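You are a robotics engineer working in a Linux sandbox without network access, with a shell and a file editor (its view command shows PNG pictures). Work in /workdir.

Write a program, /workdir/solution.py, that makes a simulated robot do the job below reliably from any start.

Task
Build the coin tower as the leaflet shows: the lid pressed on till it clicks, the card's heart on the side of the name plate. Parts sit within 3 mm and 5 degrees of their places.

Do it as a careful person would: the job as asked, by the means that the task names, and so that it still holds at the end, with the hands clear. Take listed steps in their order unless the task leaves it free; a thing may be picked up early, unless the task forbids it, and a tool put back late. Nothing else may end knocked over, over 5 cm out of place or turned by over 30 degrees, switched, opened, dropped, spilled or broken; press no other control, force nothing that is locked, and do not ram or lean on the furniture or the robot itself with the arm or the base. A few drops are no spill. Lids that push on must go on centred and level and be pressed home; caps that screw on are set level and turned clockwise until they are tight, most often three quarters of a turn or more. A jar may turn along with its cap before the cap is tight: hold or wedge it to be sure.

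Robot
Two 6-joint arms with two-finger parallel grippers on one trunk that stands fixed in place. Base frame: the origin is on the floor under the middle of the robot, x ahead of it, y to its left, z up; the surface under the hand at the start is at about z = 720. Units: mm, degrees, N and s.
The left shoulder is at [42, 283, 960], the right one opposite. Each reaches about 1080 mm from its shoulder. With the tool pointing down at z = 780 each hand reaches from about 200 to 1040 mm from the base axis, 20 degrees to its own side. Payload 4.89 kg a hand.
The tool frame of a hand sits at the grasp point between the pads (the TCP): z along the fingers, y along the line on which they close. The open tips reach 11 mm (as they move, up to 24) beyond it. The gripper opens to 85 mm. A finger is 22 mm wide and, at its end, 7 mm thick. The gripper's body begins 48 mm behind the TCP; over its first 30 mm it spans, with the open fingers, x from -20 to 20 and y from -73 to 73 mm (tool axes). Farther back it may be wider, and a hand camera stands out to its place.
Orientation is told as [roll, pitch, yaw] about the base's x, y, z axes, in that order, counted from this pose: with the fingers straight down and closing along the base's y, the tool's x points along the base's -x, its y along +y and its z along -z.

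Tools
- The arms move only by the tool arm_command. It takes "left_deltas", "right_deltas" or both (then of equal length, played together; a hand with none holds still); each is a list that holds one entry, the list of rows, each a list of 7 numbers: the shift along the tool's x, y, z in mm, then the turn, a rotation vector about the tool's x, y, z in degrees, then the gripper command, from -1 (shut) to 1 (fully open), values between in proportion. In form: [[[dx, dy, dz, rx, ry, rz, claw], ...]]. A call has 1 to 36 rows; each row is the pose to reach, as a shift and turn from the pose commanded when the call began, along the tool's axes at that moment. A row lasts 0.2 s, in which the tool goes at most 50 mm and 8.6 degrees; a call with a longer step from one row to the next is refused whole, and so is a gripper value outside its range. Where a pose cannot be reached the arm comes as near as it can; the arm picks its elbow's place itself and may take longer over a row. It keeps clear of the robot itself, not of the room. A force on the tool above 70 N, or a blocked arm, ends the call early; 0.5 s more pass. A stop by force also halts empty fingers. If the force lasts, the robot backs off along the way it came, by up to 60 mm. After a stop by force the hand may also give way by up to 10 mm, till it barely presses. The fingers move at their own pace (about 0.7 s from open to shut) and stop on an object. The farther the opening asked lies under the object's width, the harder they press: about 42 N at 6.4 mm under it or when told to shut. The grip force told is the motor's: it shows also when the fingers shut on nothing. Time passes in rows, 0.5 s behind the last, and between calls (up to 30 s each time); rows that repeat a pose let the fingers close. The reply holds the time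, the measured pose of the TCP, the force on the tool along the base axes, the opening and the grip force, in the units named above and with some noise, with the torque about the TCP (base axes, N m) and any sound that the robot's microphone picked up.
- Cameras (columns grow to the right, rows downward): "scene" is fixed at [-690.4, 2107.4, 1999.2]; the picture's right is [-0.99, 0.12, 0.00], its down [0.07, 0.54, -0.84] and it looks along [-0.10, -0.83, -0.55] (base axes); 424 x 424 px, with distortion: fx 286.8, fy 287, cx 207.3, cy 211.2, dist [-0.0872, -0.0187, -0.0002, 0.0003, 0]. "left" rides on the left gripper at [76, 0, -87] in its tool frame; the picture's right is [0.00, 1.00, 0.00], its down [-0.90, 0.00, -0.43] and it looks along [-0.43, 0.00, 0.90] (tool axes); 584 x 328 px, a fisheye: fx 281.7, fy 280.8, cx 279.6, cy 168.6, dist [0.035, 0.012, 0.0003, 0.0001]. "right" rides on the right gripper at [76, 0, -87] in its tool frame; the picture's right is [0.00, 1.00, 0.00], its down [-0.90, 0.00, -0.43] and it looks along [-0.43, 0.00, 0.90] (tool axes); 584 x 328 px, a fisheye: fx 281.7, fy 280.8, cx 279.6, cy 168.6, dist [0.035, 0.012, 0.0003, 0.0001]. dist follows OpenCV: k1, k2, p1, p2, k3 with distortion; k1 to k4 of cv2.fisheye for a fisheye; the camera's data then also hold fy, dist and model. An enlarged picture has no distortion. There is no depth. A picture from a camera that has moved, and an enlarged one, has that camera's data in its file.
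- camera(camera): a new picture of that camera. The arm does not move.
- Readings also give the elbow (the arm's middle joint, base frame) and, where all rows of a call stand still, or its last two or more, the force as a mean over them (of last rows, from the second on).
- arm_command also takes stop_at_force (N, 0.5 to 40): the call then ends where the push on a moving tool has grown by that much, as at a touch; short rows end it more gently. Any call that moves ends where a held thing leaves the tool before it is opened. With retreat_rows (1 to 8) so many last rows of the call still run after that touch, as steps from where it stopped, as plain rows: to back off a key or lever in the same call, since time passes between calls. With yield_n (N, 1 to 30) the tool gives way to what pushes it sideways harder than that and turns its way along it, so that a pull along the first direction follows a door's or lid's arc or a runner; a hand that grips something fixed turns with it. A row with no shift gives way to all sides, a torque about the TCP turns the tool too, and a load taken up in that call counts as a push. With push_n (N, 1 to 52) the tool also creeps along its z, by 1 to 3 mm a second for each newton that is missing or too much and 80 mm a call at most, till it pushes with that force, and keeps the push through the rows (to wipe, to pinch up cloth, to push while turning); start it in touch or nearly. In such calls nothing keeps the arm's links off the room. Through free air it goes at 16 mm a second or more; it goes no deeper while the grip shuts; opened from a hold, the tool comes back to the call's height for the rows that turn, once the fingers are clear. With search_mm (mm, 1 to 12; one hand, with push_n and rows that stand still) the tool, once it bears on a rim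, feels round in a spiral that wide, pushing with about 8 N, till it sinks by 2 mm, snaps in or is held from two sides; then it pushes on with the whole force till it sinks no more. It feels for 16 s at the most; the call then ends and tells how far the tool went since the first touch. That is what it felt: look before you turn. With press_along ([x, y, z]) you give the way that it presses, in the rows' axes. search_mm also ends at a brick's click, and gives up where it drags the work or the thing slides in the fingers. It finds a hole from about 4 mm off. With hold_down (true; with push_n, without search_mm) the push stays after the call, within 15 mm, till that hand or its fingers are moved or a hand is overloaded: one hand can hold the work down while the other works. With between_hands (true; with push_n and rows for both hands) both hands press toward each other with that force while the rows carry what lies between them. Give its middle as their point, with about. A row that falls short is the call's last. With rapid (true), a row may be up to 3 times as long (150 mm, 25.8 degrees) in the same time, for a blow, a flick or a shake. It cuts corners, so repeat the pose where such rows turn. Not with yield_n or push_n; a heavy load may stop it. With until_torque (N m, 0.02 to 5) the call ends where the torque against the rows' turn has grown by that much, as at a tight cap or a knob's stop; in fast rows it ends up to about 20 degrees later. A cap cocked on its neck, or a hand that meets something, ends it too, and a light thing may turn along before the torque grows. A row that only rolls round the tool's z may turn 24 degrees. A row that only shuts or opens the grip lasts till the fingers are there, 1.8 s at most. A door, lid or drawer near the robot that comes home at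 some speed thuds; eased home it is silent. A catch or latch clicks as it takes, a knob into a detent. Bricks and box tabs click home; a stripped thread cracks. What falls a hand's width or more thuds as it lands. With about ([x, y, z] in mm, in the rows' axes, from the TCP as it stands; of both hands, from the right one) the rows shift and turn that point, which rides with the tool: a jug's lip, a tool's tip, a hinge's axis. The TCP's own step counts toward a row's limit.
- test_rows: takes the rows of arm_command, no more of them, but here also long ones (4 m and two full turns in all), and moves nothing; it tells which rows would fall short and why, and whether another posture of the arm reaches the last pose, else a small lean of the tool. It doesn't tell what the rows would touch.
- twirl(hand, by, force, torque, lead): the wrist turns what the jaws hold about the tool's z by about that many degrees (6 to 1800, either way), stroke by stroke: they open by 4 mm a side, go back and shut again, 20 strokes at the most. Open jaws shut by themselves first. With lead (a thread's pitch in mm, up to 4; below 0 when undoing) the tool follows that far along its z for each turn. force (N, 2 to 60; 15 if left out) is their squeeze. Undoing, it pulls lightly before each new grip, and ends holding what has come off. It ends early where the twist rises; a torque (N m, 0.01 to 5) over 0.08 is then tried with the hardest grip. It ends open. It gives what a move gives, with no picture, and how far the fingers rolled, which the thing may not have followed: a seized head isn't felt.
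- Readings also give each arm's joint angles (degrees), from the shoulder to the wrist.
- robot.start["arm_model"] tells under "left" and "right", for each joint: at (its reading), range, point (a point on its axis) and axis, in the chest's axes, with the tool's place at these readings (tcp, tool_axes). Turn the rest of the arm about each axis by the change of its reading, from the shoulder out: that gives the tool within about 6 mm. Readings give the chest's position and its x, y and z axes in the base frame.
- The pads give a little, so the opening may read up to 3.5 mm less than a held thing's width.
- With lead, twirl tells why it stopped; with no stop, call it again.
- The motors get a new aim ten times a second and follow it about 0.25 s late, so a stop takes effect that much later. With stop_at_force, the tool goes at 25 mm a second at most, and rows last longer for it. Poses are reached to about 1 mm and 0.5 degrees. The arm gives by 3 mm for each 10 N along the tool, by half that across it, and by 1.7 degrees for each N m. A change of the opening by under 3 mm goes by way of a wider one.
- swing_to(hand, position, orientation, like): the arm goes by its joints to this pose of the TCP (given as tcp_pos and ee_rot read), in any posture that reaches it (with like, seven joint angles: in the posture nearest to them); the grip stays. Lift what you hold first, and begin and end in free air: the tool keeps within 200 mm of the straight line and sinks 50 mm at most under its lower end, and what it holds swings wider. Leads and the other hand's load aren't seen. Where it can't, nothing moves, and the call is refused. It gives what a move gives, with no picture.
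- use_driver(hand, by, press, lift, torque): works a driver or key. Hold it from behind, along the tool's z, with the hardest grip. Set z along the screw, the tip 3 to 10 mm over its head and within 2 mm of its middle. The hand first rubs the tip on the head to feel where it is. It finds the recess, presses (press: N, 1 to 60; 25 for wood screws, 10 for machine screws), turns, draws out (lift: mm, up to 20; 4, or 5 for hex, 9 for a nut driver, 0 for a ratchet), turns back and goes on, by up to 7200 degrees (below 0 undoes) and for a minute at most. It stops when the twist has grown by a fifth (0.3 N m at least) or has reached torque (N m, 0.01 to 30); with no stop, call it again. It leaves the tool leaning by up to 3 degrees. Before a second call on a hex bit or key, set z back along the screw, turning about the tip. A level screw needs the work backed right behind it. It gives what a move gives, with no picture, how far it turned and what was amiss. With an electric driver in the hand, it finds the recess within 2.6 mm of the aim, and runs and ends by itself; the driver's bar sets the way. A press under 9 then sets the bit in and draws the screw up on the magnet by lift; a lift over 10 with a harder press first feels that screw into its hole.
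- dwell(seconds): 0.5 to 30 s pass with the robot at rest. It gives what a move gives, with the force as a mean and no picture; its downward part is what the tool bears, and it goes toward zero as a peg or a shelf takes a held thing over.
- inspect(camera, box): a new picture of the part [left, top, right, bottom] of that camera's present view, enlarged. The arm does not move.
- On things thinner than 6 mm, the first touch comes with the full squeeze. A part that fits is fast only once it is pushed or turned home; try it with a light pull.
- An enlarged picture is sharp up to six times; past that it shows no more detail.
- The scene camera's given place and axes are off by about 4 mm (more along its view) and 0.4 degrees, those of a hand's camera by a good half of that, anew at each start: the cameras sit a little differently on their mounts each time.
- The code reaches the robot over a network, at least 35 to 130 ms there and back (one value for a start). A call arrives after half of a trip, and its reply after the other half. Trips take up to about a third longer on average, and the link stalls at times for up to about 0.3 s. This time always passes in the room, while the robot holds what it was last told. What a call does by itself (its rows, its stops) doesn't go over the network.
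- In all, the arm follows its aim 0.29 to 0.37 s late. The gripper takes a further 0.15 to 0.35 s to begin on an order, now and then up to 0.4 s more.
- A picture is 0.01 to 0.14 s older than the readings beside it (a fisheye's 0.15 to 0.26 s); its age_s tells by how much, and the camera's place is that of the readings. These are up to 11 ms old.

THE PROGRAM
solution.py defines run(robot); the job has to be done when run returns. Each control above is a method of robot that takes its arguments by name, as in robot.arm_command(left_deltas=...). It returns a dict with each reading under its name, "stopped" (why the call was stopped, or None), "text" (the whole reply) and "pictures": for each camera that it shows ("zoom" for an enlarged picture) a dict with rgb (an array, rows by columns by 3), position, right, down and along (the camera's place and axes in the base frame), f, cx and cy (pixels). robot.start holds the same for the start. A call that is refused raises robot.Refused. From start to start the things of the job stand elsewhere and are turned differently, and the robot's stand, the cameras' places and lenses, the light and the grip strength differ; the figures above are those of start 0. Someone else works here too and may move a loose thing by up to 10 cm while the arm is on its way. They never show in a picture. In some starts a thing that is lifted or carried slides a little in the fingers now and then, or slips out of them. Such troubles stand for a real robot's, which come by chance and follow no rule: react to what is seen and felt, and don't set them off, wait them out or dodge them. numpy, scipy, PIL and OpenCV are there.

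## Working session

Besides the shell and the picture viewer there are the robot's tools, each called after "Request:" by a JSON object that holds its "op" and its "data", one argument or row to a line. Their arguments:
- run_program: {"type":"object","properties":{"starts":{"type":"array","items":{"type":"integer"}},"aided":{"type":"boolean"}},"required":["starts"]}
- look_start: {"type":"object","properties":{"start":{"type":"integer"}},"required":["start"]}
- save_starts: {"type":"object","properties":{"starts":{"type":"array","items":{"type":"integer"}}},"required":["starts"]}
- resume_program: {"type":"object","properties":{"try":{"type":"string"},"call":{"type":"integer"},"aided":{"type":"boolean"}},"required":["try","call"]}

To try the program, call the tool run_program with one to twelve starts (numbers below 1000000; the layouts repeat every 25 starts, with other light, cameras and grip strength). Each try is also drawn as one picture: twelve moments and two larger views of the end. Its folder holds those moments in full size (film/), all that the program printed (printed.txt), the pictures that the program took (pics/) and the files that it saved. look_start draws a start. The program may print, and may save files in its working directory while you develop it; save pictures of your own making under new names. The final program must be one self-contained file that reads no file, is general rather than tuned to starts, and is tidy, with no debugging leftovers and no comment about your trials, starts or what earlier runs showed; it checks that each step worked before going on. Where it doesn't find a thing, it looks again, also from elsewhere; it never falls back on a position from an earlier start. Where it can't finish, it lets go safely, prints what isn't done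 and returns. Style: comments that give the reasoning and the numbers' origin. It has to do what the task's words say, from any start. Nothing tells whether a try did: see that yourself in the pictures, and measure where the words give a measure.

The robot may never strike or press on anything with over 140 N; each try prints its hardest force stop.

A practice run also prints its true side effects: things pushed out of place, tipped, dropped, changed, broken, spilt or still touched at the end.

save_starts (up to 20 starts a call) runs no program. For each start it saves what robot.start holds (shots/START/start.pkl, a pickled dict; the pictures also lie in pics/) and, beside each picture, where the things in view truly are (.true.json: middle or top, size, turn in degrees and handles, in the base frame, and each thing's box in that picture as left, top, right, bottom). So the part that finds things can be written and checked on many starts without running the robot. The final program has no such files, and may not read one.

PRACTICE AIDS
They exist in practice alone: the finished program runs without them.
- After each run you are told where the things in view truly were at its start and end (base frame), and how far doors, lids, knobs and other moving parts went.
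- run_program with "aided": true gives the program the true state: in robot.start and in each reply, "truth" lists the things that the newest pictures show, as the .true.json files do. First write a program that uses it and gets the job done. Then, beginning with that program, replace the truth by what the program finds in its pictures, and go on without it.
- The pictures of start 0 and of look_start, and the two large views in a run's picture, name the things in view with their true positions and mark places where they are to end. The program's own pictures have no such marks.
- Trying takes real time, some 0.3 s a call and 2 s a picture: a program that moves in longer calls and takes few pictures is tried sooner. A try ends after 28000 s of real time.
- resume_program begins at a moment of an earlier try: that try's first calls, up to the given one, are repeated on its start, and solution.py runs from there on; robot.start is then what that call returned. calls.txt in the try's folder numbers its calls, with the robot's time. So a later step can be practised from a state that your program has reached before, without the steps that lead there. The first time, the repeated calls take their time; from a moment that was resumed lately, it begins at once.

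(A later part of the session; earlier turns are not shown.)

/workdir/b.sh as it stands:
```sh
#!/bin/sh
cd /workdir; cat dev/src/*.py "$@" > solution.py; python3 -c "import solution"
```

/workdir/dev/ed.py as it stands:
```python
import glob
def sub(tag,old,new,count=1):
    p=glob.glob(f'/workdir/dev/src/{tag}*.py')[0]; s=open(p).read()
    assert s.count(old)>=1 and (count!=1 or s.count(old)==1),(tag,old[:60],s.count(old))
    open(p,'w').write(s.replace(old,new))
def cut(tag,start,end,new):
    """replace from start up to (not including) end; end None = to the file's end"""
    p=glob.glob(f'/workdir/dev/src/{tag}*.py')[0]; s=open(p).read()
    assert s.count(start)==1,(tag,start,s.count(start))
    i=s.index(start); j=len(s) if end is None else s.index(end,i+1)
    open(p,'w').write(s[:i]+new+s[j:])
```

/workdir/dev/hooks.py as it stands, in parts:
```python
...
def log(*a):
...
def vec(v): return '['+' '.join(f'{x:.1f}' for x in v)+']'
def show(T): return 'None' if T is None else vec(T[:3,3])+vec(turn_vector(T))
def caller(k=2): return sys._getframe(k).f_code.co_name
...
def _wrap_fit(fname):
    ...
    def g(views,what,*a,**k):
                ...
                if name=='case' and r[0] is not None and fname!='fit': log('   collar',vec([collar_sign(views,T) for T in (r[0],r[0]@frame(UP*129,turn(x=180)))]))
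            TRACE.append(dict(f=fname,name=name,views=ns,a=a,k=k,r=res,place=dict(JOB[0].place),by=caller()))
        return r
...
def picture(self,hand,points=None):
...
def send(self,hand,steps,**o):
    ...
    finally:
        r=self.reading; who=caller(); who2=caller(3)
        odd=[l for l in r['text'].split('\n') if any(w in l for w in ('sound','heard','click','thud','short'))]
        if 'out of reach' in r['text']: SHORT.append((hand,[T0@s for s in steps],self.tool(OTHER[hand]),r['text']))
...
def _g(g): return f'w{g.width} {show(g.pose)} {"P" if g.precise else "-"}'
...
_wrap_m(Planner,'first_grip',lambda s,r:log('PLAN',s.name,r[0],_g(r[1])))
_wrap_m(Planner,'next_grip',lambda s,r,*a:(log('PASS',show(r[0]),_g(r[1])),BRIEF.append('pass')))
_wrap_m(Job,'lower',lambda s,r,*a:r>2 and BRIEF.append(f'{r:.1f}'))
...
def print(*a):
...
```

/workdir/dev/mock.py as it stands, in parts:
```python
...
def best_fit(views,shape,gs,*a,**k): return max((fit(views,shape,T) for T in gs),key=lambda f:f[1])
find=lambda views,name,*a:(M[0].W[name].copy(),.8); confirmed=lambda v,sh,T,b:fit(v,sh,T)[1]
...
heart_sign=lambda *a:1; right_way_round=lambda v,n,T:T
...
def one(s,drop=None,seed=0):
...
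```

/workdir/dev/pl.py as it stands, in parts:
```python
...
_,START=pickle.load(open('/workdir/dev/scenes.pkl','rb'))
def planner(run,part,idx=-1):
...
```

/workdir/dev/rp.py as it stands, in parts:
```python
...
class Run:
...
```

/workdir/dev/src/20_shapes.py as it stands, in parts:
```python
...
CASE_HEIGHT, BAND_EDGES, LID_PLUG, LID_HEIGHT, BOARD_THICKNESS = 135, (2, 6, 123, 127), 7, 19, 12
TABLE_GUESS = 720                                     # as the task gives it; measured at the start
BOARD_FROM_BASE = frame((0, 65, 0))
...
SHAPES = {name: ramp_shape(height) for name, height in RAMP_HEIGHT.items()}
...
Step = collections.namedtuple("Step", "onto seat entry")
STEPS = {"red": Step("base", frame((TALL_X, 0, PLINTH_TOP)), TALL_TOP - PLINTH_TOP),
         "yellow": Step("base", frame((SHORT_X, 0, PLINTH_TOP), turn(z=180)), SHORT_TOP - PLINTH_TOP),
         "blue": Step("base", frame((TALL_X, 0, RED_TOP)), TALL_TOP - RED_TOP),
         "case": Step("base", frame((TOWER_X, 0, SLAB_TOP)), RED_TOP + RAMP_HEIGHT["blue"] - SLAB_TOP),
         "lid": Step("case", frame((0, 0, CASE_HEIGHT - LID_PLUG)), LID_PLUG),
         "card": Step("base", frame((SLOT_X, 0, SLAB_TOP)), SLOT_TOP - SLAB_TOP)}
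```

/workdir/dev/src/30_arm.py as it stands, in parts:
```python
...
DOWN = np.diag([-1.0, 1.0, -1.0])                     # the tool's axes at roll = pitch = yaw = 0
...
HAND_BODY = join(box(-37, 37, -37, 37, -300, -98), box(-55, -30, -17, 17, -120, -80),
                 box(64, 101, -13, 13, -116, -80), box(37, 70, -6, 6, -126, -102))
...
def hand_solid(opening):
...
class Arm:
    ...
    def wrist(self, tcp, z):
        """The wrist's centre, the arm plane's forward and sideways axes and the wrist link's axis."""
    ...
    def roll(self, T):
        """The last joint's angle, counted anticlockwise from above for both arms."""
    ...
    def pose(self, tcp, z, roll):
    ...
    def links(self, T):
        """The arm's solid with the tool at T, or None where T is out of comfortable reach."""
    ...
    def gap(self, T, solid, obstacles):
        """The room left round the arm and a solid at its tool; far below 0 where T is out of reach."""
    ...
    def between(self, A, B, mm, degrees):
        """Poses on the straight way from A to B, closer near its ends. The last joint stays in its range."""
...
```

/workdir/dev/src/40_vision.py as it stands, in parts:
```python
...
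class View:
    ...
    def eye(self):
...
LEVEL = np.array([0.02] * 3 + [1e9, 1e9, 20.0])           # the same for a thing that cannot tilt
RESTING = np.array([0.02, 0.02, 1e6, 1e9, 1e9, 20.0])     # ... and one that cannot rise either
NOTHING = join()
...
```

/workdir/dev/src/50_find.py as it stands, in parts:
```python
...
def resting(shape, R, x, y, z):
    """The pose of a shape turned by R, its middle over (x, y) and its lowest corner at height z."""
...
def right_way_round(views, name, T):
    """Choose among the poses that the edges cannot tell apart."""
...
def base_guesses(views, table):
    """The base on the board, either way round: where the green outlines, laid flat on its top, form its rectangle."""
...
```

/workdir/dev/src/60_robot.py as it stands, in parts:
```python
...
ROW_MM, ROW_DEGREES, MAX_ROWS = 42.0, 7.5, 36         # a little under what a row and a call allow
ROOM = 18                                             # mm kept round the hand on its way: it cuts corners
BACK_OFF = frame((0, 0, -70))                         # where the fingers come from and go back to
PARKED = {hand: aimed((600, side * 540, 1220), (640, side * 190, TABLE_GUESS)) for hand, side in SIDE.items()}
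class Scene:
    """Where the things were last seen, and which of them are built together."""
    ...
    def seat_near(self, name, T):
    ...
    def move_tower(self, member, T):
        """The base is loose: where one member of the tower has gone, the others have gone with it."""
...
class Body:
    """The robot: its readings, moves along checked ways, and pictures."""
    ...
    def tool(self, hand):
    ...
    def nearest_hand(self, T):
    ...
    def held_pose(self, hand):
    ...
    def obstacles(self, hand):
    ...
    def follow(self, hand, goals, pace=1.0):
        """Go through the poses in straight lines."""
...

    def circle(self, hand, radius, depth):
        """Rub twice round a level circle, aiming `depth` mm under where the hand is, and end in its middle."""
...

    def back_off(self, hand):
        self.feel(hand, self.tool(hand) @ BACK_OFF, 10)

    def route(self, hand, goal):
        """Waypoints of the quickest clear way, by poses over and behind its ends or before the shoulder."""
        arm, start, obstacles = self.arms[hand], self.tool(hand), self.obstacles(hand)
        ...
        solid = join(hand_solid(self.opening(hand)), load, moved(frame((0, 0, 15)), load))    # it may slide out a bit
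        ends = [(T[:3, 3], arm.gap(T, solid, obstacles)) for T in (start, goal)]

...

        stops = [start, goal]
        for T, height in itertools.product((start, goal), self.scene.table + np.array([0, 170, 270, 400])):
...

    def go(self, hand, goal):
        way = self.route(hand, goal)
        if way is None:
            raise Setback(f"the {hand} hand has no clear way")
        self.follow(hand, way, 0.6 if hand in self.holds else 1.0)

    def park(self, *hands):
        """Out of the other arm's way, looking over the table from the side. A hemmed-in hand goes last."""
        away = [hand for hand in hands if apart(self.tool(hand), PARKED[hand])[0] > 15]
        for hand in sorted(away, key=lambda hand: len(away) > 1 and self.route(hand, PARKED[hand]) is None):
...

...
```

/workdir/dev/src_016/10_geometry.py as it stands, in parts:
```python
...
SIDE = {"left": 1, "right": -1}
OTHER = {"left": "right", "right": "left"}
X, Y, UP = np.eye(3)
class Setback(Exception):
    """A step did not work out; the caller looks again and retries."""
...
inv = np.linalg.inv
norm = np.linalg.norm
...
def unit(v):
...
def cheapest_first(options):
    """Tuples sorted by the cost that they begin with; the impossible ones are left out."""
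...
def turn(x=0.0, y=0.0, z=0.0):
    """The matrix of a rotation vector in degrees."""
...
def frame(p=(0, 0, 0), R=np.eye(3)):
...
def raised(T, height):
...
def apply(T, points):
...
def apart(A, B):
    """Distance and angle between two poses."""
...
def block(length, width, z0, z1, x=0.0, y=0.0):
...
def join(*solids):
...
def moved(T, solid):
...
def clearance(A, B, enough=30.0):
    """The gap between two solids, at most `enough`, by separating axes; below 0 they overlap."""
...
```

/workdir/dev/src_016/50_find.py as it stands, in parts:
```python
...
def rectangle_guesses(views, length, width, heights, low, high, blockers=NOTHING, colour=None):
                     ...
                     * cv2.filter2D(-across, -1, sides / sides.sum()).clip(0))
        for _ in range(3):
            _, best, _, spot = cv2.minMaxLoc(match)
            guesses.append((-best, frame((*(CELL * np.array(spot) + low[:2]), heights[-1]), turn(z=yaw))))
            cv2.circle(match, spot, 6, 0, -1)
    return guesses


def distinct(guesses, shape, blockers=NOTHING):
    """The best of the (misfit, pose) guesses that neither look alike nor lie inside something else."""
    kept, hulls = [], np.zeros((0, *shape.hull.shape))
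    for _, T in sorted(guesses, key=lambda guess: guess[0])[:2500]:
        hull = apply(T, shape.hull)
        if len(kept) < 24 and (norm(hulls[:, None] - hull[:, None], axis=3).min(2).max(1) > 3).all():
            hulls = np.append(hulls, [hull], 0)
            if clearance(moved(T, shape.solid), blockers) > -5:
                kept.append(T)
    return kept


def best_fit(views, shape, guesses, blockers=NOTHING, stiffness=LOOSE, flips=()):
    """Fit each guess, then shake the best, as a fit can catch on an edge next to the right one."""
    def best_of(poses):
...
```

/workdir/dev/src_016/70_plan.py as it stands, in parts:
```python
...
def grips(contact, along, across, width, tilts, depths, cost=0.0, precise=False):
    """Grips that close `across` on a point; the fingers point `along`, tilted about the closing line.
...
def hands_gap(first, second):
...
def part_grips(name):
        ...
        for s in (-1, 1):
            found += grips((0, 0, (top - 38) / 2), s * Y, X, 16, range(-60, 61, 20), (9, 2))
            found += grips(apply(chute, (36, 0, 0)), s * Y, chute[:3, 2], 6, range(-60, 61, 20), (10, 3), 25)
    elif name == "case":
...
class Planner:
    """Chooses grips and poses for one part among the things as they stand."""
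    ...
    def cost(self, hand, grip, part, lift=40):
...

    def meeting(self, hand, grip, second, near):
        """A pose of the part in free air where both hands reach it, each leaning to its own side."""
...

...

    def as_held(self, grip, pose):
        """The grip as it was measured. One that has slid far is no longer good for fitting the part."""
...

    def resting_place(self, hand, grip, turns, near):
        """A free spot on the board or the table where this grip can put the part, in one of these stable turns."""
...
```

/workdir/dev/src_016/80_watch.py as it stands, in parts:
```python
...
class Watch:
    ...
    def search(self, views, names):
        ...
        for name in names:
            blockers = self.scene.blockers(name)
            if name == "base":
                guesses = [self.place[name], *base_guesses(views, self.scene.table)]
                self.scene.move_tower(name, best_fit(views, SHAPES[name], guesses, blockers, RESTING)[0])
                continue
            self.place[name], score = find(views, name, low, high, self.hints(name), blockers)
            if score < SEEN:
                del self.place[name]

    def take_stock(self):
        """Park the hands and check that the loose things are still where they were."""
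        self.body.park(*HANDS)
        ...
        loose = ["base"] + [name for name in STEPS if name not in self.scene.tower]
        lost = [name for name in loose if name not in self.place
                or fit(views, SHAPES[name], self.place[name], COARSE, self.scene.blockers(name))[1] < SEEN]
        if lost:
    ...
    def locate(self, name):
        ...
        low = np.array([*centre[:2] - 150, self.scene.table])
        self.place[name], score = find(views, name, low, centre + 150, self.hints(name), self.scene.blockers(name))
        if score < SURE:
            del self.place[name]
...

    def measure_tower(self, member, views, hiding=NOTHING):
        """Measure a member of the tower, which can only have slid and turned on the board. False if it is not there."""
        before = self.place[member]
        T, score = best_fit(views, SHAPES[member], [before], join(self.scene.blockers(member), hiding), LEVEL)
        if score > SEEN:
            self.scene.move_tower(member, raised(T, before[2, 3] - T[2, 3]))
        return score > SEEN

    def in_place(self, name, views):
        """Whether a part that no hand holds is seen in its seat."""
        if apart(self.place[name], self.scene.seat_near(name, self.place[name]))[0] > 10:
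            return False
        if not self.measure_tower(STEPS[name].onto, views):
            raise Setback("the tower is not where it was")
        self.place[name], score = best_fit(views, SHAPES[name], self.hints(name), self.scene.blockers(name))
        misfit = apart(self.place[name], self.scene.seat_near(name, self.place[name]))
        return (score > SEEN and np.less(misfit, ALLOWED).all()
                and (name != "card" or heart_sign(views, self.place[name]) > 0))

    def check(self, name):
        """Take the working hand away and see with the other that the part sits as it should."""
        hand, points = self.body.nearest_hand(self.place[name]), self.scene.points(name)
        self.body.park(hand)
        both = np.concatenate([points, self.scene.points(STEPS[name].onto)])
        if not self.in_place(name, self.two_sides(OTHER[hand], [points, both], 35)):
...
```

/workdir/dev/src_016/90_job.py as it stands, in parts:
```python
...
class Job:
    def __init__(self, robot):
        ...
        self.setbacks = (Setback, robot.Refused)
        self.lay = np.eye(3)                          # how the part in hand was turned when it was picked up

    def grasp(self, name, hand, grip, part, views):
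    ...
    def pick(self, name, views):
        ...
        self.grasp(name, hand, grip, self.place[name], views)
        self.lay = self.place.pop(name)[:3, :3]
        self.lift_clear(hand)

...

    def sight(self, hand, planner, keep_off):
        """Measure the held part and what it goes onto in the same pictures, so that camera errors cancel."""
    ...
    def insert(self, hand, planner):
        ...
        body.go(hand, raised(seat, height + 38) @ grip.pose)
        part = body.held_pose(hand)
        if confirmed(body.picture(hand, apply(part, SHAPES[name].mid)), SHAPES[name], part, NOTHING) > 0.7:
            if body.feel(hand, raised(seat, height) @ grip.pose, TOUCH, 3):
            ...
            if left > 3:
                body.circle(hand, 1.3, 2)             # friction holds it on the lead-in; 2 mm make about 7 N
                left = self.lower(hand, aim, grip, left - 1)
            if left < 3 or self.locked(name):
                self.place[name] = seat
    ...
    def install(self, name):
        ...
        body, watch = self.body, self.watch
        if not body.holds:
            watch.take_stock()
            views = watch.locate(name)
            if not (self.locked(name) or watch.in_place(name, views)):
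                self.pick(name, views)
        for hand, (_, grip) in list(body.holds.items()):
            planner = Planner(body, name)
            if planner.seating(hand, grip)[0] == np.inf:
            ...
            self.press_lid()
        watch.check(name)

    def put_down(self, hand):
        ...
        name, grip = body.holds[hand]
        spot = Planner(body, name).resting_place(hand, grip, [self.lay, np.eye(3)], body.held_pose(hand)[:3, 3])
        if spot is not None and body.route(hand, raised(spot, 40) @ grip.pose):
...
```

```bash
cd /workdir && grep -E "^(1[345678][0-9][0-9]) " runs/016_start17/log.txt | grep -E "lower|measure_|PLAN" | cut -c1-118 | sed -n '4,60p'; python3 dev/rp.py 016_start17 135,136 400 3
```

```text
1335   lower:feel r rel[-0.6 -0.1 7.8][0.1 -0.0 0.1] w44.1 F[-0.3 -0.2 0.0] row 5 (right hand): FORCE
1360 #137 measure_held:best_fit case v156-160 0.57  d [0.7 -0.3 -0.5][-0.5 -0.3 -0.3] 4s
1360 #138 measure_tower:best_fit base v156-160 0.59  d [-0.5 0.2 0.2][0.0 0.0 -0.0] 1s
1366   lower:feel r rel[1.2 -0.9 7.3][-0.0 -0.3 -0.3] w44.1 F[0.6 -0.3 -0.8] row 9 (right hand): FORCE
1373   lower:feel r rel[0.8 -0.8 7.4][-0.0 -0.0 -0.0] w44.1 F[1.0 -0.2 1.4] row 5 (right hand): FORCE
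1395 #139 measure_held:best_fit case v161-165 0.55  d [0.3 -0.3 -0.1][0.1 -0.1 0.1] 3s
1395 #140 measure_tower:best_fit base v161-165 0.59  d [0.4 -0.1 0.2][0.0 0.0 0.0] 1s
1402   lower:feel r rel[0.0 -0.5 6.9][-0.2 -0.2 -0.2] w44.1 F[-0.7 0.9 0.5] row 9 (right hand): FORCE
1409   lower:feel r rel[-0.2 -0.4 6.9][-0.3 -0.1 -0.1] w44.1 F[-1.7 -0.7 0.6] row 5 (right hand): FORCE
1433   lower:feel r rel[31.3 205.9 -26.9][0.3 -0.4 -84.1] w44.1 F[0.3 -0.3 0.0] row 22 (right hand): FORCE
1467 PLAN case left w44 [0.0 0.0 15.0][0.0 0.0 180.0] -
1514 #148 measure_held:best_fit case v171-173 0.70  d [1.1 0.8 0.2][-0.3 -0.1 -0.1] 2s
1572 #151 measure_held:best_fit case v175-177 0.68  d [0.1 -0.1 -0.1][0.3 0.0 0.1] 2s
1630 #154 measure_held:best_fit case v179-181 0.68  d [-0.0 0.1 0.2][-0.1 0.1 -0.0] 3s
1676   lower:feel l rel[150.7 206.6 101.5][133.6 -120.0 -0.5] w44.1 F[0.1 -0.2 -0.9] row 24 (left hand): FORCE
1708 PLAN case left w44 [-41.8 0.0 43.7][0.0 75.0 0.0] -
1758 #164 measure_held:best_fit case v188-190 0.63  d [-0.4 -0.6 -1.6][-0.3 0.3 0.1] 2s
1808 #168 measure_held:best_fit case v193-197 0.68  d [-0.5 0.3 1.6][0.3 -0.3 -0.3] 5s
1808 #169 measure_tower:best_fit base v193-197 0.66  d [-0.9 0.5 -0.3][0.0 -0.0 -0.1] 1s
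1834 #170 measure_held:best_fit case v198-202 0.68  d [-0.0 0.4 0.2][0.0 0.0 0.0] 5s
1834 #171 measure_tower:best_fit base v198-202 0.65  d [0.5 0.1 -0.4][0.0 -0.0 0.0] 1s
1846   lower:feel r rel[-0.5 -0.9 69.2][-0.3 0.2 -0.4] w43.6 F[0.1 -0.9 -1.8] 
1853   lower:feel r rel[-0.5 0.4 19.4][-0.3 0.2 0.1] w43.6 F[0.3 -0.3 -1.0] 
1856   lower:feel r rel[0.0 -0.4 1.1][0.0 0.0 0.1] w43.6 F[-1.3 0.2 0.0] row 14 (right hand): FORCE
1885 #172 measure_tower:best_fit base v203-206 0.66  d [0.2 -0.2 0.0][0.0 0.0 0.1] 0s
```

View /tmp/o.png

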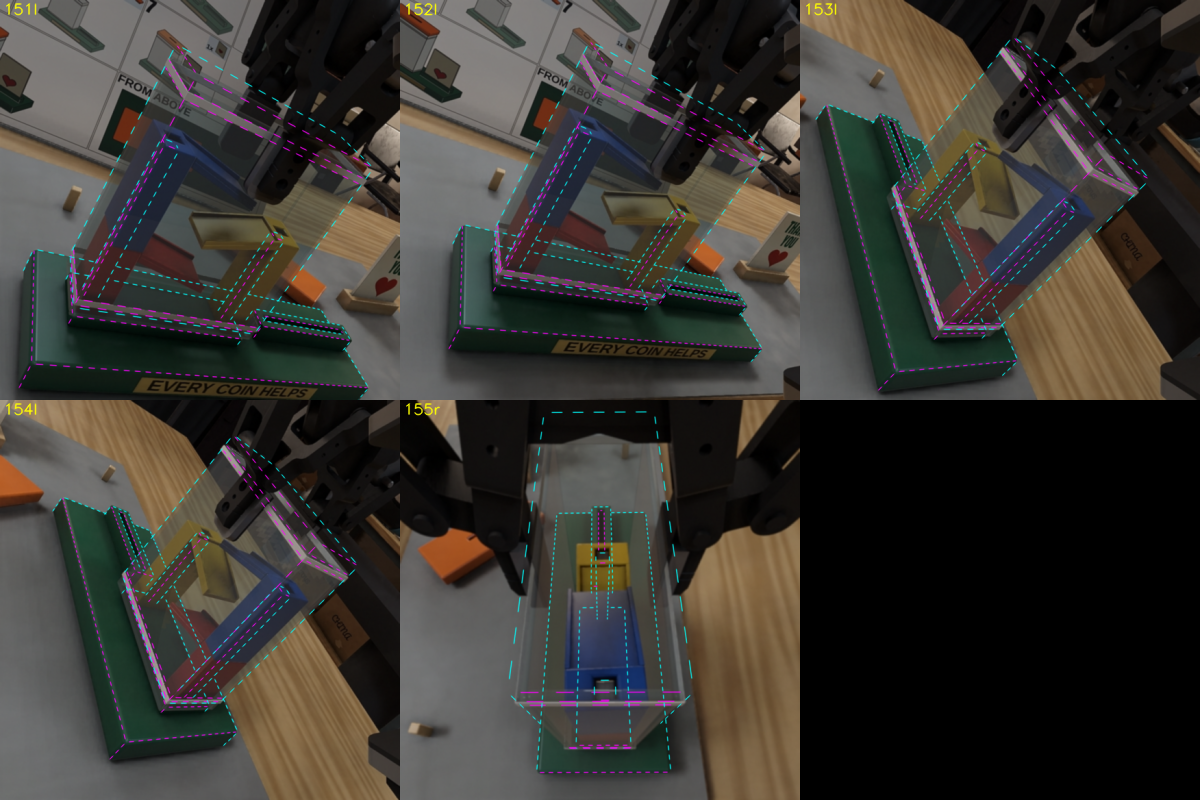

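```bash
cd /workdir && cat > /tmp/a.py <<'EOF'
import sys; sys.path.insert(0,'/workdir/dev')
from pl import *
r=Run('016_start17'); e=r.tr[205]; sc=Scene(); sc.table=r.d['table']; sc.place=dict(e['place']); part=e['r'][0]
def setT(b,h,T,w): b.reading=dict(b.reading,**{h+'_tcp_pos':T[:3,3].copy(),h+'_ee_rot':Rotation.from_matrix(T[:3,:3]@DOWN).as_euler('xyz',degrees=True),h+'_gripper_width':w})
b=Body(types.SimpleNamespace(start=START),sc); p=Planner(b,'card')
g=min(p.grips,key=lambda g:sum(apart(g.pose,frame((0,0,87.5),turn(y=180)))))
setT(b,'left',part@g.pose,4); setT(b,'right',PARKED['right'],85); b.holds['left']=('card',g); a=b.arms['left']
goal=raised(p.seating('left',g)[1],62)@g.pose; T=b.tool('left'); print(T[:3,3],T[:3,2],a.roll(T),goal[:3,3],a.roll(goal),list(sc.place))
load=b.load('left'); solid=join(hand_solid(4),load,moved(frame((0,0,15)),load)); ob=b.obstacles('left')
print([round(a.gap(P,solid,ob)) for P in [T]+a.between(T,goal,25,12)])
print(b.route('left',goal))
for h in (170,270,400):
    home=a.pose(np.array([520,280,720+h]),-UP,a.roll(T)); print([round(a.gap(P,solid,ob)) for P in a.between(T,home,25,12)])
print([round(P[:3,2]@a.wrist(P[:3,3],P[:3,2])[2],2) for P in [T]+a.between(T,goal,25,12)])
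EOF
python3 /tmp/a.py
```

```text
[ 636.19   27.93 1023.05] [-0.41 -0.71 -0.58] 143.27587266938767 [706.89 -26.91 903.03] -65.10073574655013 ['base', 'board', 'leaflet', 'red', 'yellow', 'blue', 'case', 'lid']
[30, 30, 30, 30, 30, 30, 30, 30, 30, 30, 30, 30, 30, 30, 28, 25, 29, 30, 30, 30, 30, 30, 30, 30, 23, 16, 15, 15, 14, 15, 15, 16, 16, 17]
None
[30, 30, 30, 30, 30, 30, 30, 30, 30, 30, 30, 30, 30, 30, 30, 30, 30, 30, 30, 30]
[30, 30, 30, 30, 30, 30, 30, 30, 30, 30, 30, 30, 30, 30, 30, 30, 30, 30]
[30, 30, 30, 30, 30, 30, 30, 30, 30, 30, 30, 30, 30, 30, 30, 30, 30, 30, 30]
[np.float64(-0.75), np.float64(-0.75), np.float64(-0.74), np.float64(-0.74), np.float64(-0.73), np.float64(-0.72), np.float64(-0.71), np.float64(-0.7), np.float64(-0.69), np.float64(-0.67), np.float64(-0.65), np.float64(-0.63), np.float64(-0.6), np.float64(-0.57), np.float64(-0.54), np.float64(-0.5), np.float64(-0.46), np.float64(-0.42), np.float64(-0.38), np.float64(-0.34), np.float64(-0.3), np.float64(-0.26), np.float64(-0.22), np.float64(-0.18), np.float64(-0.15), np.float64(-0.13), np.float64(-0.1), np.float64(-0.08), np.float64(-0.06), np.float64(-0.05), np.float64(-0.03), np.float64(-0.02), np.float64(-0.01), np.float64(0.0)]
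```

```bash
cd /workdir && cat > /tmp/e.py <<'EOF'
import sys; sys.path.insert(0,'/workdir/dev')
from ed import *
sub('60','''    def route(self, hand, goal):
''','''    def route(self, hand, goal, room=ROOM):
''')
cut('60','        ends = [(T[:3, 3], arm.gap(T, solid, obstacles))','        stops = [start, goal]','''        start_gap, goal_gap = (arm.gap(T, solid, obstacles) for T in (start, goal))
        if goal_gap < 1:
            return None

        def clear(P):
            # Near its ends a way cannot have more room than they have.
            gone, to_go = apart(start, P)[0], apart(P, goal)[0]
            needed = min(room, start_gap - 2 + 0.05 * gone, goal_gap - 2 + 0.05 * to_go)
            return arm.gap(P, solid, obstacles) >= (needed if gone < 80 else max(needed, 0))

''')
cut('60','    def go(self','    def park(','''    def go(self, hand, goal):
        """By a roomy way if there is one, else slowly by a narrow one. A load is carried gently."""
        for room, pace in ((ROOM, 0.6 if hand in self.holds else 1.0), (ROOM / 3, 0.3)):
            way = self.route(hand, goal, room)
            if way:
                return self.follow(hand, way, pace)
        raise Setback(f"the {hand} hand has no clear way")

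''')
cut('60','    def circle(','    def back_off(','''    def search(self, hand, force):
        """Let a held part that bears on a rim feel round until it sinks in."""
        down = -self.tool(hand)[2, :3]
        self.send(hand, [np.eye(4)] * MAX_ROWS, push_n=force, search_mm=3, press_along=down.tolist())

''')
sub('70','''            found += grips((0, 0, (top - 38) / 2), s * Y, X, 16, range(-60, 61, 20), (9, 2))
''','''            for z in range(top - 40, 0, -14):
                found += grips((0, 0, z), s * Y, X, 16, range(-60, 61, 20), (9, 2))
''')
cut('70','    def meeting(self','    def as_held(','''    def room_for_both(self, hand, grip, second, part):
        """The least gap round the two arms while the part is passed at this pose."""
        giver, taker = self.arms[hand], self.arms[OTHER[hand]]
        A, B = part @ grip.pose, part @ second.pose
        loaded = join(swept(grip), moved(inv(grip.pose), SHAPES[self.name].solid))
        gap = min(arm.gap(T @ back, solid, self.obstacles)
                  for arm, T, solid in ((giver, A, loaded), (taker, B, swept(second))) for back in (np.eye(4), BACK_OFF))
        if gap < 0:
            return gap
        return min(gap, clearance(giver.links(A), join(taker.links(B), moved(B, HAND_BODY))),
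                   clearance(taker.links(B), moved(A, HAND_BODY)))

    def meeting(self, hand, grip, second, near):
        """A pose of the part in free air where both hands reach it, each leaning to its own side."""
        a, b = grip.pose[:3, 2], second.pose[:3, 2]
        across, up = SIDE[hand] * unit(b - a), -unit(a + b)
        level = frame(R=[np.cross(across, up), across, up]) @ frame(-SHAPES[self.name].centre)
        spots = np.array(list(itertools.product((500, 620), (-200, 0, 200), self.scene.table + np.array([150, 280]))))
        turns = sorted(itertools.product((0, -30, 30, -55, 55), (0, -30, 30)), key=norm)
        for spot, (yaw, lean) in itertools.product(sorted(spots, key=lambda spot: norm(spot - near)), turns):
            part = frame(spot, turn(z=yaw) @ turn(y=lean)) @ level
            rolls = self.arms[hand].roll(part @ grip.pose), self.arms[OTHER[hand]].roll(part @ second.pose)
            if np.abs(rolls).max() < 150 and self.room_for_both(hand, grip, second, part) > ROOM + 7:
                return part
        return None

    def holds(self):
        """The (cost, hand, grip) ways to pick the part up. Where it is hemmed in, the fingers open less."""
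        for less in (0, 12):
            narrowed = [grip._replace(opening=max(grip.opening - less, grip.width + 5)) for grip in self.grips]
            holds = cheapest_first((grip.cost + self.cost(hand, grip, self.scene.place[self.name]), hand, grip)
                                   for hand in HANDS for grip in narrowed)
            if holds:
                return holds
        raise Setback(f"no grip reaches the {self.name} where it lies")

    def first_grip(self):
        """A hand and grip that can also fit the part; else one that can pass it on; else any that gets it out."""
        holds = self.holds()
        for _, hand, grip in cheapest_first((cost + self.seating(*hold)[0], *hold) for cost, *hold in holds):
            return hand, grip
        for _, hand, grip, second in self.passes(holds[:40]):
            if self.meeting(hand, grip, second, self.scene.place[self.name][:3, 3]) is not None:
                return hand, grip
        return holds[0][1:]

    def next_grip(self, hand, grip, near):
        """Where the other hand takes the part over, and with which grip; None if it cannot."""
        for _, _, _, second in self.passes([(0, hand, grip)]):
            part = self.meeting(hand, grip, second, near)
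            if part is not None:
                return part, second
        return None

''')
cut('70','    def resting_place(',None,'''    def resting_places(self, hand, grip, near):
        """Poses on free spots of the board or the table where this grip can put the part, upright if possible."""
        shape, board = SHAPES[self.name], self.scene.place["board"]
        spots = [*apply(board, list(itertools.product(range(-240, 241, 60), (-70, 0, 70), [0]))),
                 *np.array(list(itertools.product(range(440, 801, 60), range(-480, 481, 60), [self.scene.table])))]
        # An open hand needs this much room, whichever way it comes for the part.
        spots = [spot for spot in spots if clearance(moved(frame(spot), block(180, 180, 2, 150)), self.obstacles) > 0]
        for tilt, spot in itertools.product((0, 90, -90, 180), sorted(spots, key=lambda spot: norm(spot - near))[:12]):
            poses = [resting(shape, turn(z=yaw) @ turn(x=tilt), *spot) for yaw in range(0, 360, 45)]
            for _, T in cheapest_first((self.cost(hand, grip, T), T) for T in poses)[:1]:
                yield T


''')
sub('20','''         "lid": Step("case", frame((0, 0, CASE_HEIGHT - LID_PLUG)), LID_PLUG),''','''         "lid": Step("case", frame((0, 0, CASE_HEIGHT - LID_SINKS)), LID_SINKS),''')
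sub('20','''TABLE_GUESS = 720 ''','''LID_SINKS = LID_PLUG - 1                              # clicked home, its plate stays just clear of the rim
TABLE_GUESS = 720 ''')
sub('80','''            blockers = self.scene.blockers(name)
            if name == "base":
                guesses = [self.place[name], *base_guesses(views, self.scene.table)]
                self.scene.move_tower(name, best_fit(views, SHAPES[name], guesses, blockers, RESTING)[0])
                continue
            self.place[name], score = find(views, name, low, high, self.hints(name), blockers)
''','''            if name == "base":
                # The tower may hide one of its ends, which shifts the guess along it.
                guesses = [T @ frame(x * X) for T in base_guesses(views, self.scene.table) for x in range(-12, 13, 6)]
                T, _ = best_fit(views, SHAPES[name], [self.place[name], *guesses], self.scene.blockers(name), RESTING)
                self.scene.move_tower(name, T)
                continue
            self.place[name], score = find(views, name, low, high, self.hints(name), self.scene)
''')
sub('80','''    def take_stock(self):
        """Park the hands and check that the loose things are still where they were."""''','''    def take_stock(self, doubted):
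        """Park the hands, check that the loose things are still where they were, and search for any in doubt."""''')
sub('80','''        lost = [name for name in loose if name not in self.place
''','''        lost = [name for name in loose if name == doubted or name not in self.place
''')
sub('80','''self.hints(name), self.scene.blockers(name))
        if score < SURE:''','''self.hints(name), self.scene)
        if score < SURE:''')
cut('80','    def measure_tower(',None,'''    def measure_tower(self, member, views, hiding=NOTHING):
        """Measure a member of the tower, which may have slid and turned on the board. False if it is not there."""
        blockers = join(self.scene.blockers(member), hiding)
        T, score = best_fit(views, SHAPES[member], [self.place[member]], blockers, LEVEL)
        if score > SEEN:
            self.scene.move_tower(member, T)
        return score > SEEN

    def misfit(self, name):
        return apart(self.place[name], self.scene.seat_near(name, self.place[name]))

    def in_place(self, name):
        """Take the nearer hand away and see with the other whether the part sits as it should."""
        hand, points, onto = self.body.nearest_hand(self.place[name]), self.scene.points(name), STEPS[name].onto
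        self.body.park(hand)
        views = self.two_sides(OTHER[hand], [points, np.concatenate([points, self.scene.points(onto)])], 35)
        if not self.measure_tower(onto, views):
            raise Setback("the tower is not where it was")
        self.place[name], score = best_fit(views, SHAPES[name], self.hints(name), self.scene.blockers(name))
        return (score > SEEN and np.less(self.misfit(name), ALLOWED).all()
                and (name != "card" or heart_sign(views, self.place[name]) > 0))


''')
sub('90','''        self.lay = np.eye(3)                          # how the part in hand was turned when it was picked up
''','''        self.tried = None                             # the part that the last attempt was about
''')
sub('90','''        self.lay = self.place.pop(name)[:3, :3]
''','''        del self.place[name]
''')
cut('90','        for _ in range(3):\n            meeting, second','    def sight(','''        for _ in range(3):
            plan = planner.next_grip(hand, grip, body.held_pose(hand)[:3, 3])
            if plan is None:
                break
            meeting, second = plan
            body.park(taker)
            body.go(hand, meeting @ grip.pose)
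            points = apply(meeting, SHAPES[name].mid)
            views = self.watch.two_sides(taker, [points], 25, -meeting[:3, 1] if name == "card" else None)
            views.append(body.picture(hand, points))
            part = right_way_round(views, name, self.watch.measure_held(hand, views))
            grip = self.measure_grip(hand, planner, part)
            if hands_gap(grip, second) > 3 and planner.room_for_both(hand, grip, second, part) > ROOM - 6:
                self.grasp(name, taker, second, part, views)
                self.let_go(hand)
                body.park(hand)
                return taker
        self.put_down(hand)
        raise Setback(f"the {name} had to be put down to be taken anew")

''')
sub('90','''                body.circle(hand, 1.3, 2)             # friction holds it on the lead-in; 2 mm make about 7 N
                left = self.lower(hand, aim, grip, left - 1)
''','''                body.search(hand, PUSH)
                left = body.held_pose(hand)[2, 3] - seat[2, 3]
''')
cut('90','        if not body.holds:\n            watch.take_stock','        for hand, (_, grip) in list(','''        if not body.holds:
            watch.take_stock(doubted=self.tried)
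            self.tried = name
            views = watch.locate(name)
            if not (self.locked(name) or watch.misfit(name)[0] < 5 and watch.in_place(name)):
                self.pick(name, views)
''')
sub('90','''        watch.check(name)
''','''        if not watch.in_place(name):
            raise Setback(f"the {name} does not sit in its place")
''')
cut('90','        spot = Planner(body, name).resting_place','        part = body.held_pose(hand)\n        height = apply','''        if body.route(OTHER[hand], PARKED[OTHER[hand]]):
            body.park(OTHER[hand])
        for spot in Planner(body, name).resting_places(hand, grip, body.held_pose(hand)[:3, 3]):
            if body.route(hand, raised(spot, 40) @ grip.pose, ROOM / 3):
                body.go(hand, raised(spot, 40) @ grip.pose)
                break
''')
EOF
python3 /tmp/e.py; python3 - <<'EOF'
p='/workdir/dev/hooks.py'; s=open(p).read()
s=s.replace("TRACE.append(dict(f=fname,name=name,views=ns,a=a,","TRACE.append(dict(f=fname,name=name,views=ns,a=a[:3] if fname=='find' else a,")
s=s.replace("lambda s,r,*a:(log('PASS',show(r[0]),_g(r[1])),BRIEF.append('pass')))","lambda s,r,*a:r and (log('PASS',show(r[0]),_g(r[1])),BRIEF.append('pass')))")
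s=s.replace("('sound','heard','click','thud','short')","('sound','heard','click','thud','short','search','felt')")
open(p,'w').write(s)
open('/workdir/dev/offs.py','w').write('''
RNG=[]; SEEN_OFF=set()
_lower=Job.lower
def lower(self,hand,seat,grip,height):
    if not RNG: RNG.append(np.random.default_rng(int(self.body.robot.start['pictures']['left']['rgb'].sum())))
    n=self.body.holds[hand][0]
    if caller()=='insert' and n not in SEEN_OFF:
        SEEN_OFF.add(n); o=1.8*turn(z=RNG[0].uniform(0,360))[:,0]; seat=seat@frame(o); log('OFFSET',n,vec(o))
    return _lower(self,hand,seat,grip,height)
Job.lower=lower
_search=Body.search
def search(self,hand,force):
    _search(self,hand,force); log('TEXT',[l for l in self.reading['text'].split('\\n') if not l.startswith(('left','right','chest','t:'))])
Body.search=search
''')
EOF
./b.sh dev/hooks.py dev/offs.py; (python3 dev/mock.py > /tmp/m1 2>&1 &) ; timeout 500 python3 dev/mock.py 40 56; cat /tmp/m1
```

```text
16 of 16
0 None 0 t529 pics 102 cpu 17
1 None 0 t583 pics 106 cpu 19
2 None 0 t535 pics 102 cpu 17
3 None 0 t531 pics 102 cpu 18
4 None 0 t661 pics 110 cpu 22
7 None 0 t576 pics 106 cpu 17
8 None 0 t606 pics 106 cpu 18
9 None 0 t637 pics 110 cpu 20
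14 None 0 t618 pics 106 cpu 17
15 None 0 t626 pics 110 cpu 20
17 None 0 t595 pics 106 cpu 17
18 None 0 t651 pics 110 cpu 19
```

Request:
{"op": "run_program", "data": {
  "starts": [19,20,21,22,24,1,2,5]
}}

```text
start 19: the program ran to its end; ended at 893 s after 295 calls; force stops 0; side effects: none; picture: runs/017_start19/film.png
truly, at the start (base frame, mm): red coin ramp middle [473.0, 264.0, 754.0], turned -78.0 degrees; yellow coin ramp middle [617.0, 105.0, 769.0], turned -55.0 degrees; blue coin ramp middle [515.0, 382.0, 762.0], turned -74.0 degrees; clear case middle [660.0, 306.0, 799.0], turned 70.0 degrees; heart card middle [600.0, -145.0, 782.0], turned -84.0 degrees; slotted lid middle [444.0, -229.0, 739.0], turned 20.0 degrees; coin tower leaflet middle [844.0, 16.0, 853.0], turned -94.0 degrees; coin tower base middle [505.0, 90.0, 798.0], turned -90.0 degrees; grey job board middle [570.0, 90.0, 736.0], turned -90.0 degrees
truly, at the end (base frame, mm): red coin ramp middle [504.0, 158.0, 784.0], turned -89.0 degrees; yellow coin ramp middle [504.0, 114.0, 799.0], turned 91.0 degrees; blue coin ramp middle [503.0, 158.0, 837.0], turned -90.0 degrees; clear case middle [504.0, 136.0, 821.0], turned 90.0 degrees; heart card middle [541.0, -400.0, 722.0], turned 45.0 degrees; slotted lid middle [504.0, 136.0, 892.0], turned 90.0 degrees; coin tower base middle [504.0, 86.0, 798.0], turned -89.0 degrees; grey job board middle [570.0, 90.0, 736.0], turned -90.0 degrees
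truly, parts that move: brown mailer back wall turns from 90 (shut) to 0 (open) degrees: -0 at the start, -0 to -0 on the way, -0 at the end; brown mailer lid turns from 90 (shut) to 0 (open) degrees: -0 at the start, -0 to -0 on the way, -0 at the end; brown mailer front wall turns from 90 (shut) to 0 (open) degrees: 0 at the start, 0 to 0 on the way, 0 at the end; brown mailer tuck flap turns from 90 (shut) to 0 (open) degrees: -0 at the start, -0 to -0 on the way, -0 at the end; brown mailer left back ear turns from 90 (shut) to 0 (open) degrees: 0 at the start, 0 to 0 on the way, 0 at the end; brown mailer left lid wing turns from 90 (shut) to 0 (open) degrees: 0 at the start, 0 to 0 on the way, 0 at the end; brown mailer left outer wall turns from 90 (shut) to 0 (open) degrees: -0 at the start, -0 to -0 on the way, -0 at the end
1x the lid slipped out of the fingers. 1x the left camera has nowhere to look from. 19x the left hand has no clear way. Not done: card not fitted.
100.2 red yel blu cas lid 10.9 cpu 103

start 20: the program ran to its end; ended at 891 s after 296 calls; force stops 0; side effects: none; picture: runs/017_start20/film.png
truly, at the start (base frame, mm): red coin ramp middle [536.0, 351.0, 754.0], turned -99.0 degrees; yellow coin ramp middle [528.0, -81.0, 769.0], turned -85.0 degrees; blue coin ramp middle [422.0, 40.0, 750.0], turned -170.0 degrees; clear case middle [443.0, 262.0, 787.0], turned 82.0 degrees; heart card middle [650.0, -145.0, 782.0], turned -84.0 degrees; slotted lid middle [682.0, -29.0, 741.0], turned -108.0 degrees; coin tower base middle [555.0, 90.0, 798.0], turned -90.0 degrees; grey job board middle [620.0, 90.0, 736.0], turned -90.0 degrees
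truly, at the end (base frame, mm): red coin ramp middle [555.0, 162.0, 784.0], turned -90.0 degrees; yellow coin ramp middle [555.0, 118.0, 799.0], turned 90.0 degrees; blue coin ramp middle [555.0, 162.0, 837.0], turned -90.0 degrees; clear case middle [555.0, 140.0, 821.0], turned -90.0 degrees; heart card middle [554.0, 24.0, 804.0], turned -90.0 degrees; slotted lid middle [555.0, 140.0, 892.0], turned 90.0 degrees
truly, parts that move: brown mailer back wall turns from 90 (shut) to 0 (open) degrees: -0 at the start, -0 to -0 on the way, -0 at the end; brown mailer front wall turns from 90 (shut) to 0 (open) degrees: 0 at the start, 0 to 0 on the way, 0 at the end; brown mailer lid turns from 90 (shut) to 0 (open) degrees: -0 at the start, -0 to -0 on the way, -0 at the end; brown mailer tuck flap turns from 90 (shut) to 0 (open) degrees: -0 at the start, -0 to -0 on the way, -0 at the end; brown mailer left lid wing turns from 90 (shut) to 0 (open) degrees: 0 at the start, 0 to 0 on the way, 0 at the end; brown mailer left outer wall turns from 90 (shut) to 0 (open) degrees: -0 at the start, -0 to -0 on the way, -0 at the end
1x the lid slipped out of the fingers. The coin tower is built.
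100.4 red 70.8 yel 55.6 blu 6.9 cas lid 12.7 car[0.8 1.7] cpu 82

start 21: the program ran to its end; ended at 774 s after 258 calls; force stops 0; side effects: none; picture: runs/017_start21/film.png
truly, at the start (base frame, mm): red coin ramp middle [675.0, 245.0, 754.0], turned 29.0 degrees; yellow coin ramp middle [511.0, -97.0, 757.0], turned 149.0 degrees; blue coin ramp middle [701.0, 167.0, 762.0], turned -85.0 degrees; clear case middle [792.0, 238.0, 799.0], turned 66.0 degrees; heart card middle [750.0, -295.0, 782.0], turned -84.0 degrees; slotted lid middle [793.0, -120.0, 741.0], turned -112.0 degrees; coin tower base middle [655.0, -60.0, 798.0], turned -90.0 degrees; grey job board middle [720.0, -60.0, 736.0], turned -90.0 degrees
truly, at the end (base frame, mm): red coin ramp middle [656.0, 12.0, 784.0], turned -90.0 degrees; yellow coin ramp middle [656.0, -32.0, 799.0], turned 90.0 degrees; blue coin ramp middle [656.0, 12.0, 837.0], turned -90.0 degrees; clear case middle [656.0, -11.0, 821.0], turned 90.0 degrees; heart card middle [654.0, -127.0, 804.0], turned -90.0 degrees; slotted lid middle [656.0, -11.0, 892.0], turned 89.0 degrees
truly, parts that move: brown mailer back wall turns from 90 (shut) to 0 (open) degrees: -0 at the start, -0 to -0 on the way, -0 at the end; brown mailer front wall turns from 90 (shut) to 0 (open) degrees: 0 at the start, 0 to 0 on the way, 0 at the end; brown mailer lid turns from 90 (shut) to 0 (open) degrees: -0 at the start, -0 to -0 on the way, -0 at the end; brown mailer tuck flap turns from 90 (shut) to 0 (open) degrees: -0 at the start, -0 to -0 on the way, -0 at the end; brown mailer left outer wall turns from 90 (shut) to 0 (open) degrees: -0 at the start, -0 to -0 on the way, -0 at the end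; brown mailer left inner wall turns from 90 (shut) to 0 (open) degrees: 0 at the start, 0 to 0 on the way, 0 at the end
The coin tower is built.
red 69.9 yel 55.1 blu cas lid 14.6 car cpu 71

start 22: the program ran to its end; ended at 853 s after 283 calls; force stops 0; side effects: none; picture: runs/017_start22/film.png
truly, at the start (base frame, mm): red coin ramp middle [565.0, 245.0, 742.0], turned 171.0 degrees; yellow coin ramp middle [677.0, -219.0, 769.0], turned -174.0 degrees; blue coin ramp middle [563.0, 31.0, 750.0], turned -153.0 degrees; clear case middle [843.0, 185.0, 799.0], turned 130.0 degrees; heart card middle [800.0, -145.0, 782.0], turned -84.0 degrees; slotted lid middle [826.0, -30.0, 741.0], turned 52.0 degrees; coin tower base middle [705.0, 90.0, 798.0], turned -90.0 degrees; grey job board middle [770.0, 90.0, 736.0], turned -90.0 degrees
truly, at the end (base frame, mm): red coin ramp middle [708.0, 162.0, 784.0], turned -91.0 degrees; yellow coin ramp middle [707.0, 118.0, 799.0], turned 89.0 degrees; blue coin ramp middle [708.0, 162.0, 837.0], turned -90.0 degrees; clear case middle [707.0, 140.0, 821.0], turned 89.0 degrees; heart card middle [707.0, 24.0, 804.0], turned -91.0 degrees; slotted lid middle [707.0, 140.0, 893.0], turned -91.0 degrees
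truly, parts that move: brown mailer front wall turns from 90 (shut) to 0 (open) degrees: 0 at the start, 0 to 0 on the way, 0 at the end; brown mailer back wall turns from 90 (shut) to 0 (open) degrees: -0 at the start, -0 to -0 on the way, -0 at the end; brown mailer lid turns from 90 (shut) to 0 (open) degrees: -0 at the start, -0 to -0 on the way, -0 at the end
1x the fingers met something on their way to the lid. The coin tower is built.
red yel blu cas lid 13.7 car[0.4 1.6] cpu 75

start 24: the program ran to its end; ended at 814 s after 274 calls; force stops 0; side effects: none; picture: runs/017_start24/film.png
truly, at the start (base frame, mm): red coin ramp middle [557.0, 6.0, 742.0], turned 31.0 degrees; yellow coin ramp middle [738.0, -404.0, 757.0], turned -146.0 degrees; blue coin ramp middle [796.0, 107.0, 762.0], turned 123.0 degrees; clear case middle [622.0, 180.0, 799.0], turned 44.0 degrees; heart card middle [750.0, -295.0, 782.0], turned -84.0 degrees; slotted lid middle [810.0, -300.0, 741.0], turned 96.0 degrees; coin tower base middle [655.0, -60.0, 798.0], turned -90.0 degrees; grey job board middle [720.0, -60.0, 736.0], turned -90.0 degrees
truly, at the end (base frame, mm): red coin ramp middle [656.0, 14.0, 784.0], turned -88.0 degrees; yellow coin ramp middle [657.0, -30.0, 799.0], turned 92.0 degrees; blue coin ramp middle [655.0, 14.0, 837.0], turned -89.0 degrees; clear case middle [656.0, -8.0, 821.0], turned 91.0 degrees; heart card middle [659.0, -124.0, 804.0], turned -88.0 degrees; slotted lid middle [656.0, -8.0, 893.0], turned 91.0 degrees
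truly, parts that move: brown mailer back wall turns from 90 (shut) to 0 (open) degrees: -0 at the start, -0 to -0 on the way, -0 at the end; brown mailer lid turns from 90 (shut) to 0 (open) degrees: -0 at the start, -0 to -0 on the way, -0 at the end; brown mailer tuck flap turns from 90 (shut) to 0 (open) degrees: -0 at the start, -0 to -0 on the way, -0 at the end; brown mailer front wall turns from 90 (shut) to 0 (open) degrees: 0 at the start, 0 to 0 on the way, 0 at the end
The coin tower is built.
100.9 red yel blu[1.0 1.5] cas pass lid car cpu 80

start 1: the program ran to its end; ended at 892 s after 295 calls; force stops 0; side effects: none; picture: runs/017_start1/film.png
truly, at the start (base frame, mm): red coin ramp middle [483.0, -15.0, 732.0], turned -156.0 degrees; yellow coin ramp middle [641.0, -277.0, 769.0], turned -50.0 degrees; blue coin ramp middle [590.0, 159.0, 762.0], turned -144.0 degrees; clear case middle [597.0, 396.0, 742.0], turned -170.0 degrees; heart card middle [700.0, -245.0, 782.0], turned -84.0 degrees; slotted lid middle [740.0, -90.0, 741.0], turned -97.0 degrees; coin tower base middle [605.0, -10.0, 798.0], turned -90.0 degrees; grey job board middle [670.0, -10.0, 736.0], turned -90.0 degrees; coin tower leaflet middle [915.0, -6.0, 853.0], turned -90.0 degrees
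truly, at the end (base frame, mm): red coin ramp middle [606.0, 62.0, 784.0], turned -90.0 degrees; yellow coin ramp middle [606.0, 18.0, 799.0], turned 90.0 degrees; blue coin ramp middle [606.0, 63.0, 837.0], turned -90.0 degrees; clear case middle [606.0, 41.0, 821.0], turned 90.0 degrees; heart card middle [605.0, -75.0, 804.0], turned -90.0 degrees; slotted lid middle [606.0, 41.0, 892.0], turned -90.0 degrees
truly, parts that move: brown mailer right outer wall turns from 90 (shut) to 0 (open) degrees: -0 at the start, -0 to -0 on the way, -0 at the end; brown mailer back wall turns from 90 (shut) to 0 (open) degrees: -0 at the start, -0 to -0 on the way, -0 at the end; brown mailer lid turns from 90 (shut) to 0 (open) degrees: -0 at the start, -0 to -0 on the way, -0 at the end; brown mailer tuck flap turns from 90 (shut) to 0 (open) degrees: -0 at the start, -0 to -0 on the way, -0 at the end; brown mailer front wall turns from 90 (shut) to 0 (open) degrees: 0 at the start, 0 to 0 on the way, 0 at the end; brown mailer left outer wall turns from 90 (shut) to 0 (open) degrees: -0 at the start, -0 to -0 on the way, -0 at the end; brown mailer left inner wall turns from 90 (shut) to 0 (open) degrees: 0 at the start, 0 to 0 on the way, 0 at the end
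The coin tower is built.
100.8 red yel blu pass cas lid 14.3 car cpu 89

start 2: the program ran to its end; ended at 908 s after 302 calls; force stops 0; side effects: none; picture: runs/017_start2/film.png
truly, at the start (base frame, mm): red coin ramp middle [626.0, 164.0, 754.0], turned 173.0 degrees; yellow coin ramp middle [811.0, -224.0, 769.0], turned -17.0 degrees; blue coin ramp middle [868.0, 246.0, 762.0], turned -17.0 degrees; clear case middle [790.0, -104.0, 799.0], turned 72.0 degrees; heart card middle [750.0, -245.0, 782.0], turned -84.0 degrees; slotted lid middle [526.0, -148.0, 729.0], turned 105.0 degrees; coin tower base middle [655.0, -10.0, 798.0], turned -90.0 degrees; grey job board middle [720.0, -10.0, 736.0], turned -90.0 degrees
truly, at the end (base frame, mm): red coin ramp middle [612.0, 54.0, 784.0], turned -99.0 degrees; yellow coin ramp middle [605.0, 10.0, 799.0], turned 82.0 degrees; blue coin ramp middle [612.0, 54.0, 837.0], turned -98.0 degrees; clear case middle [609.0, 32.0, 821.0], turned -98.0 degrees; heart card middle [594.0, -83.0, 804.0], turned -98.0 degrees; slotted lid middle [609.0, 31.0, 893.0], turned -98.0 degrees
truly, parts that move: brown mailer back wall turns from 90 (shut) to 0 (open) degrees: -0 at the start, -0 to -0 on the way, -0 at the end; brown mailer lid turns from 90 (shut) to 0 (open) degrees: -0 at the start, -0 to -0 on the way, -0 at the end; brown mailer front wall turns from 90 (shut) to 0 (open) degrees: 0 at the start, 0 to 0 on the way, 0 at the end; brown mailer tuck flap turns from 90 (shut) to 0 (open) degrees: -0 at the start, -0 to -0 on the way, -0 at the end; brown mailer left lid wing turns from 90 (shut) to 0 (open) degrees: 0 at the start, 0 to 0 on the way, 0 at the end
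1x the tower has been moved. 1x the card is not where it was seen. The coin tower is built.
red yel blu cas[1.7 0.1] lid 14.0 car[0.3 1.6] cpu 96

start 5: the program ran to its end; ended at 1250 s after 401 calls; force stops 0; side effects: none; picture: runs/017_start5/film.png
truly, at the start (base frame, mm): red coin ramp middle [878.0, 269.0, 754.0], turned 98.0 degrees; yellow coin ramp middle [665.0, -164.0, 769.0], turned -108.0 degrees; blue coin ramp middle [650.0, 355.0, 762.0], turned 65.0 degrees; clear case middle [772.0, 246.0, 799.0], turned -5.0 degrees; heart card middle [800.0, -195.0, 782.0], turned -84.0 degrees; slotted lid middle [840.0, -40.0, 741.0], turned -97.0 degrees; coin tower base middle [705.0, 40.0, 798.0], turned -90.0 degrees; grey job board middle [770.0, 40.0, 736.0], turned -90.0 degrees
truly, at the end (base frame, mm): red coin ramp middle [703.0, 112.0, 784.0], turned -89.0 degrees; yellow coin ramp middle [703.0, 68.0, 799.0], turned 90.0 degrees; blue coin ramp middle [703.0, 112.0, 837.0], turned -90.0 degrees; clear case middle [703.0, 91.0, 821.0], turned 90.0 degrees; heart card middle [702.0, -26.0, 804.0], turned -90.0 degrees; slotted lid middle [703.0, 91.0, 892.0], turned -90.0 degrees; coin tower base middle [703.0, 40.0, 798.0], turned -90.0 degrees; grey job board middle [770.0, 40.0, 736.0], turned -90.0 degrees
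truly, parts that move: brown mailer left lid wing turns from 90 (shut) to 0 (open) degrees: 0 at the start, 0 to 0 on the way, 0 at the end; brown mailer left outer wall turns from 90 (shut) to 0 (open) degrees: -0 at the start, -0 to -0 on the way, -0 at the end; brown mailer left inner wall turns from 90 (shut) to 0 (open) degrees: 0 at the start, 0 to 0 on the way, 0 at the end
1x the red had to be put down to be taken anew. 1x the red slipped out of the fingers. 1x the red is not in sight. 1x the fingers missed the lid. The coin tower is built.
pass 100.7 red yel blu 6.0 cas lid 12.3 car[1.2 2.6] cpu 102
```

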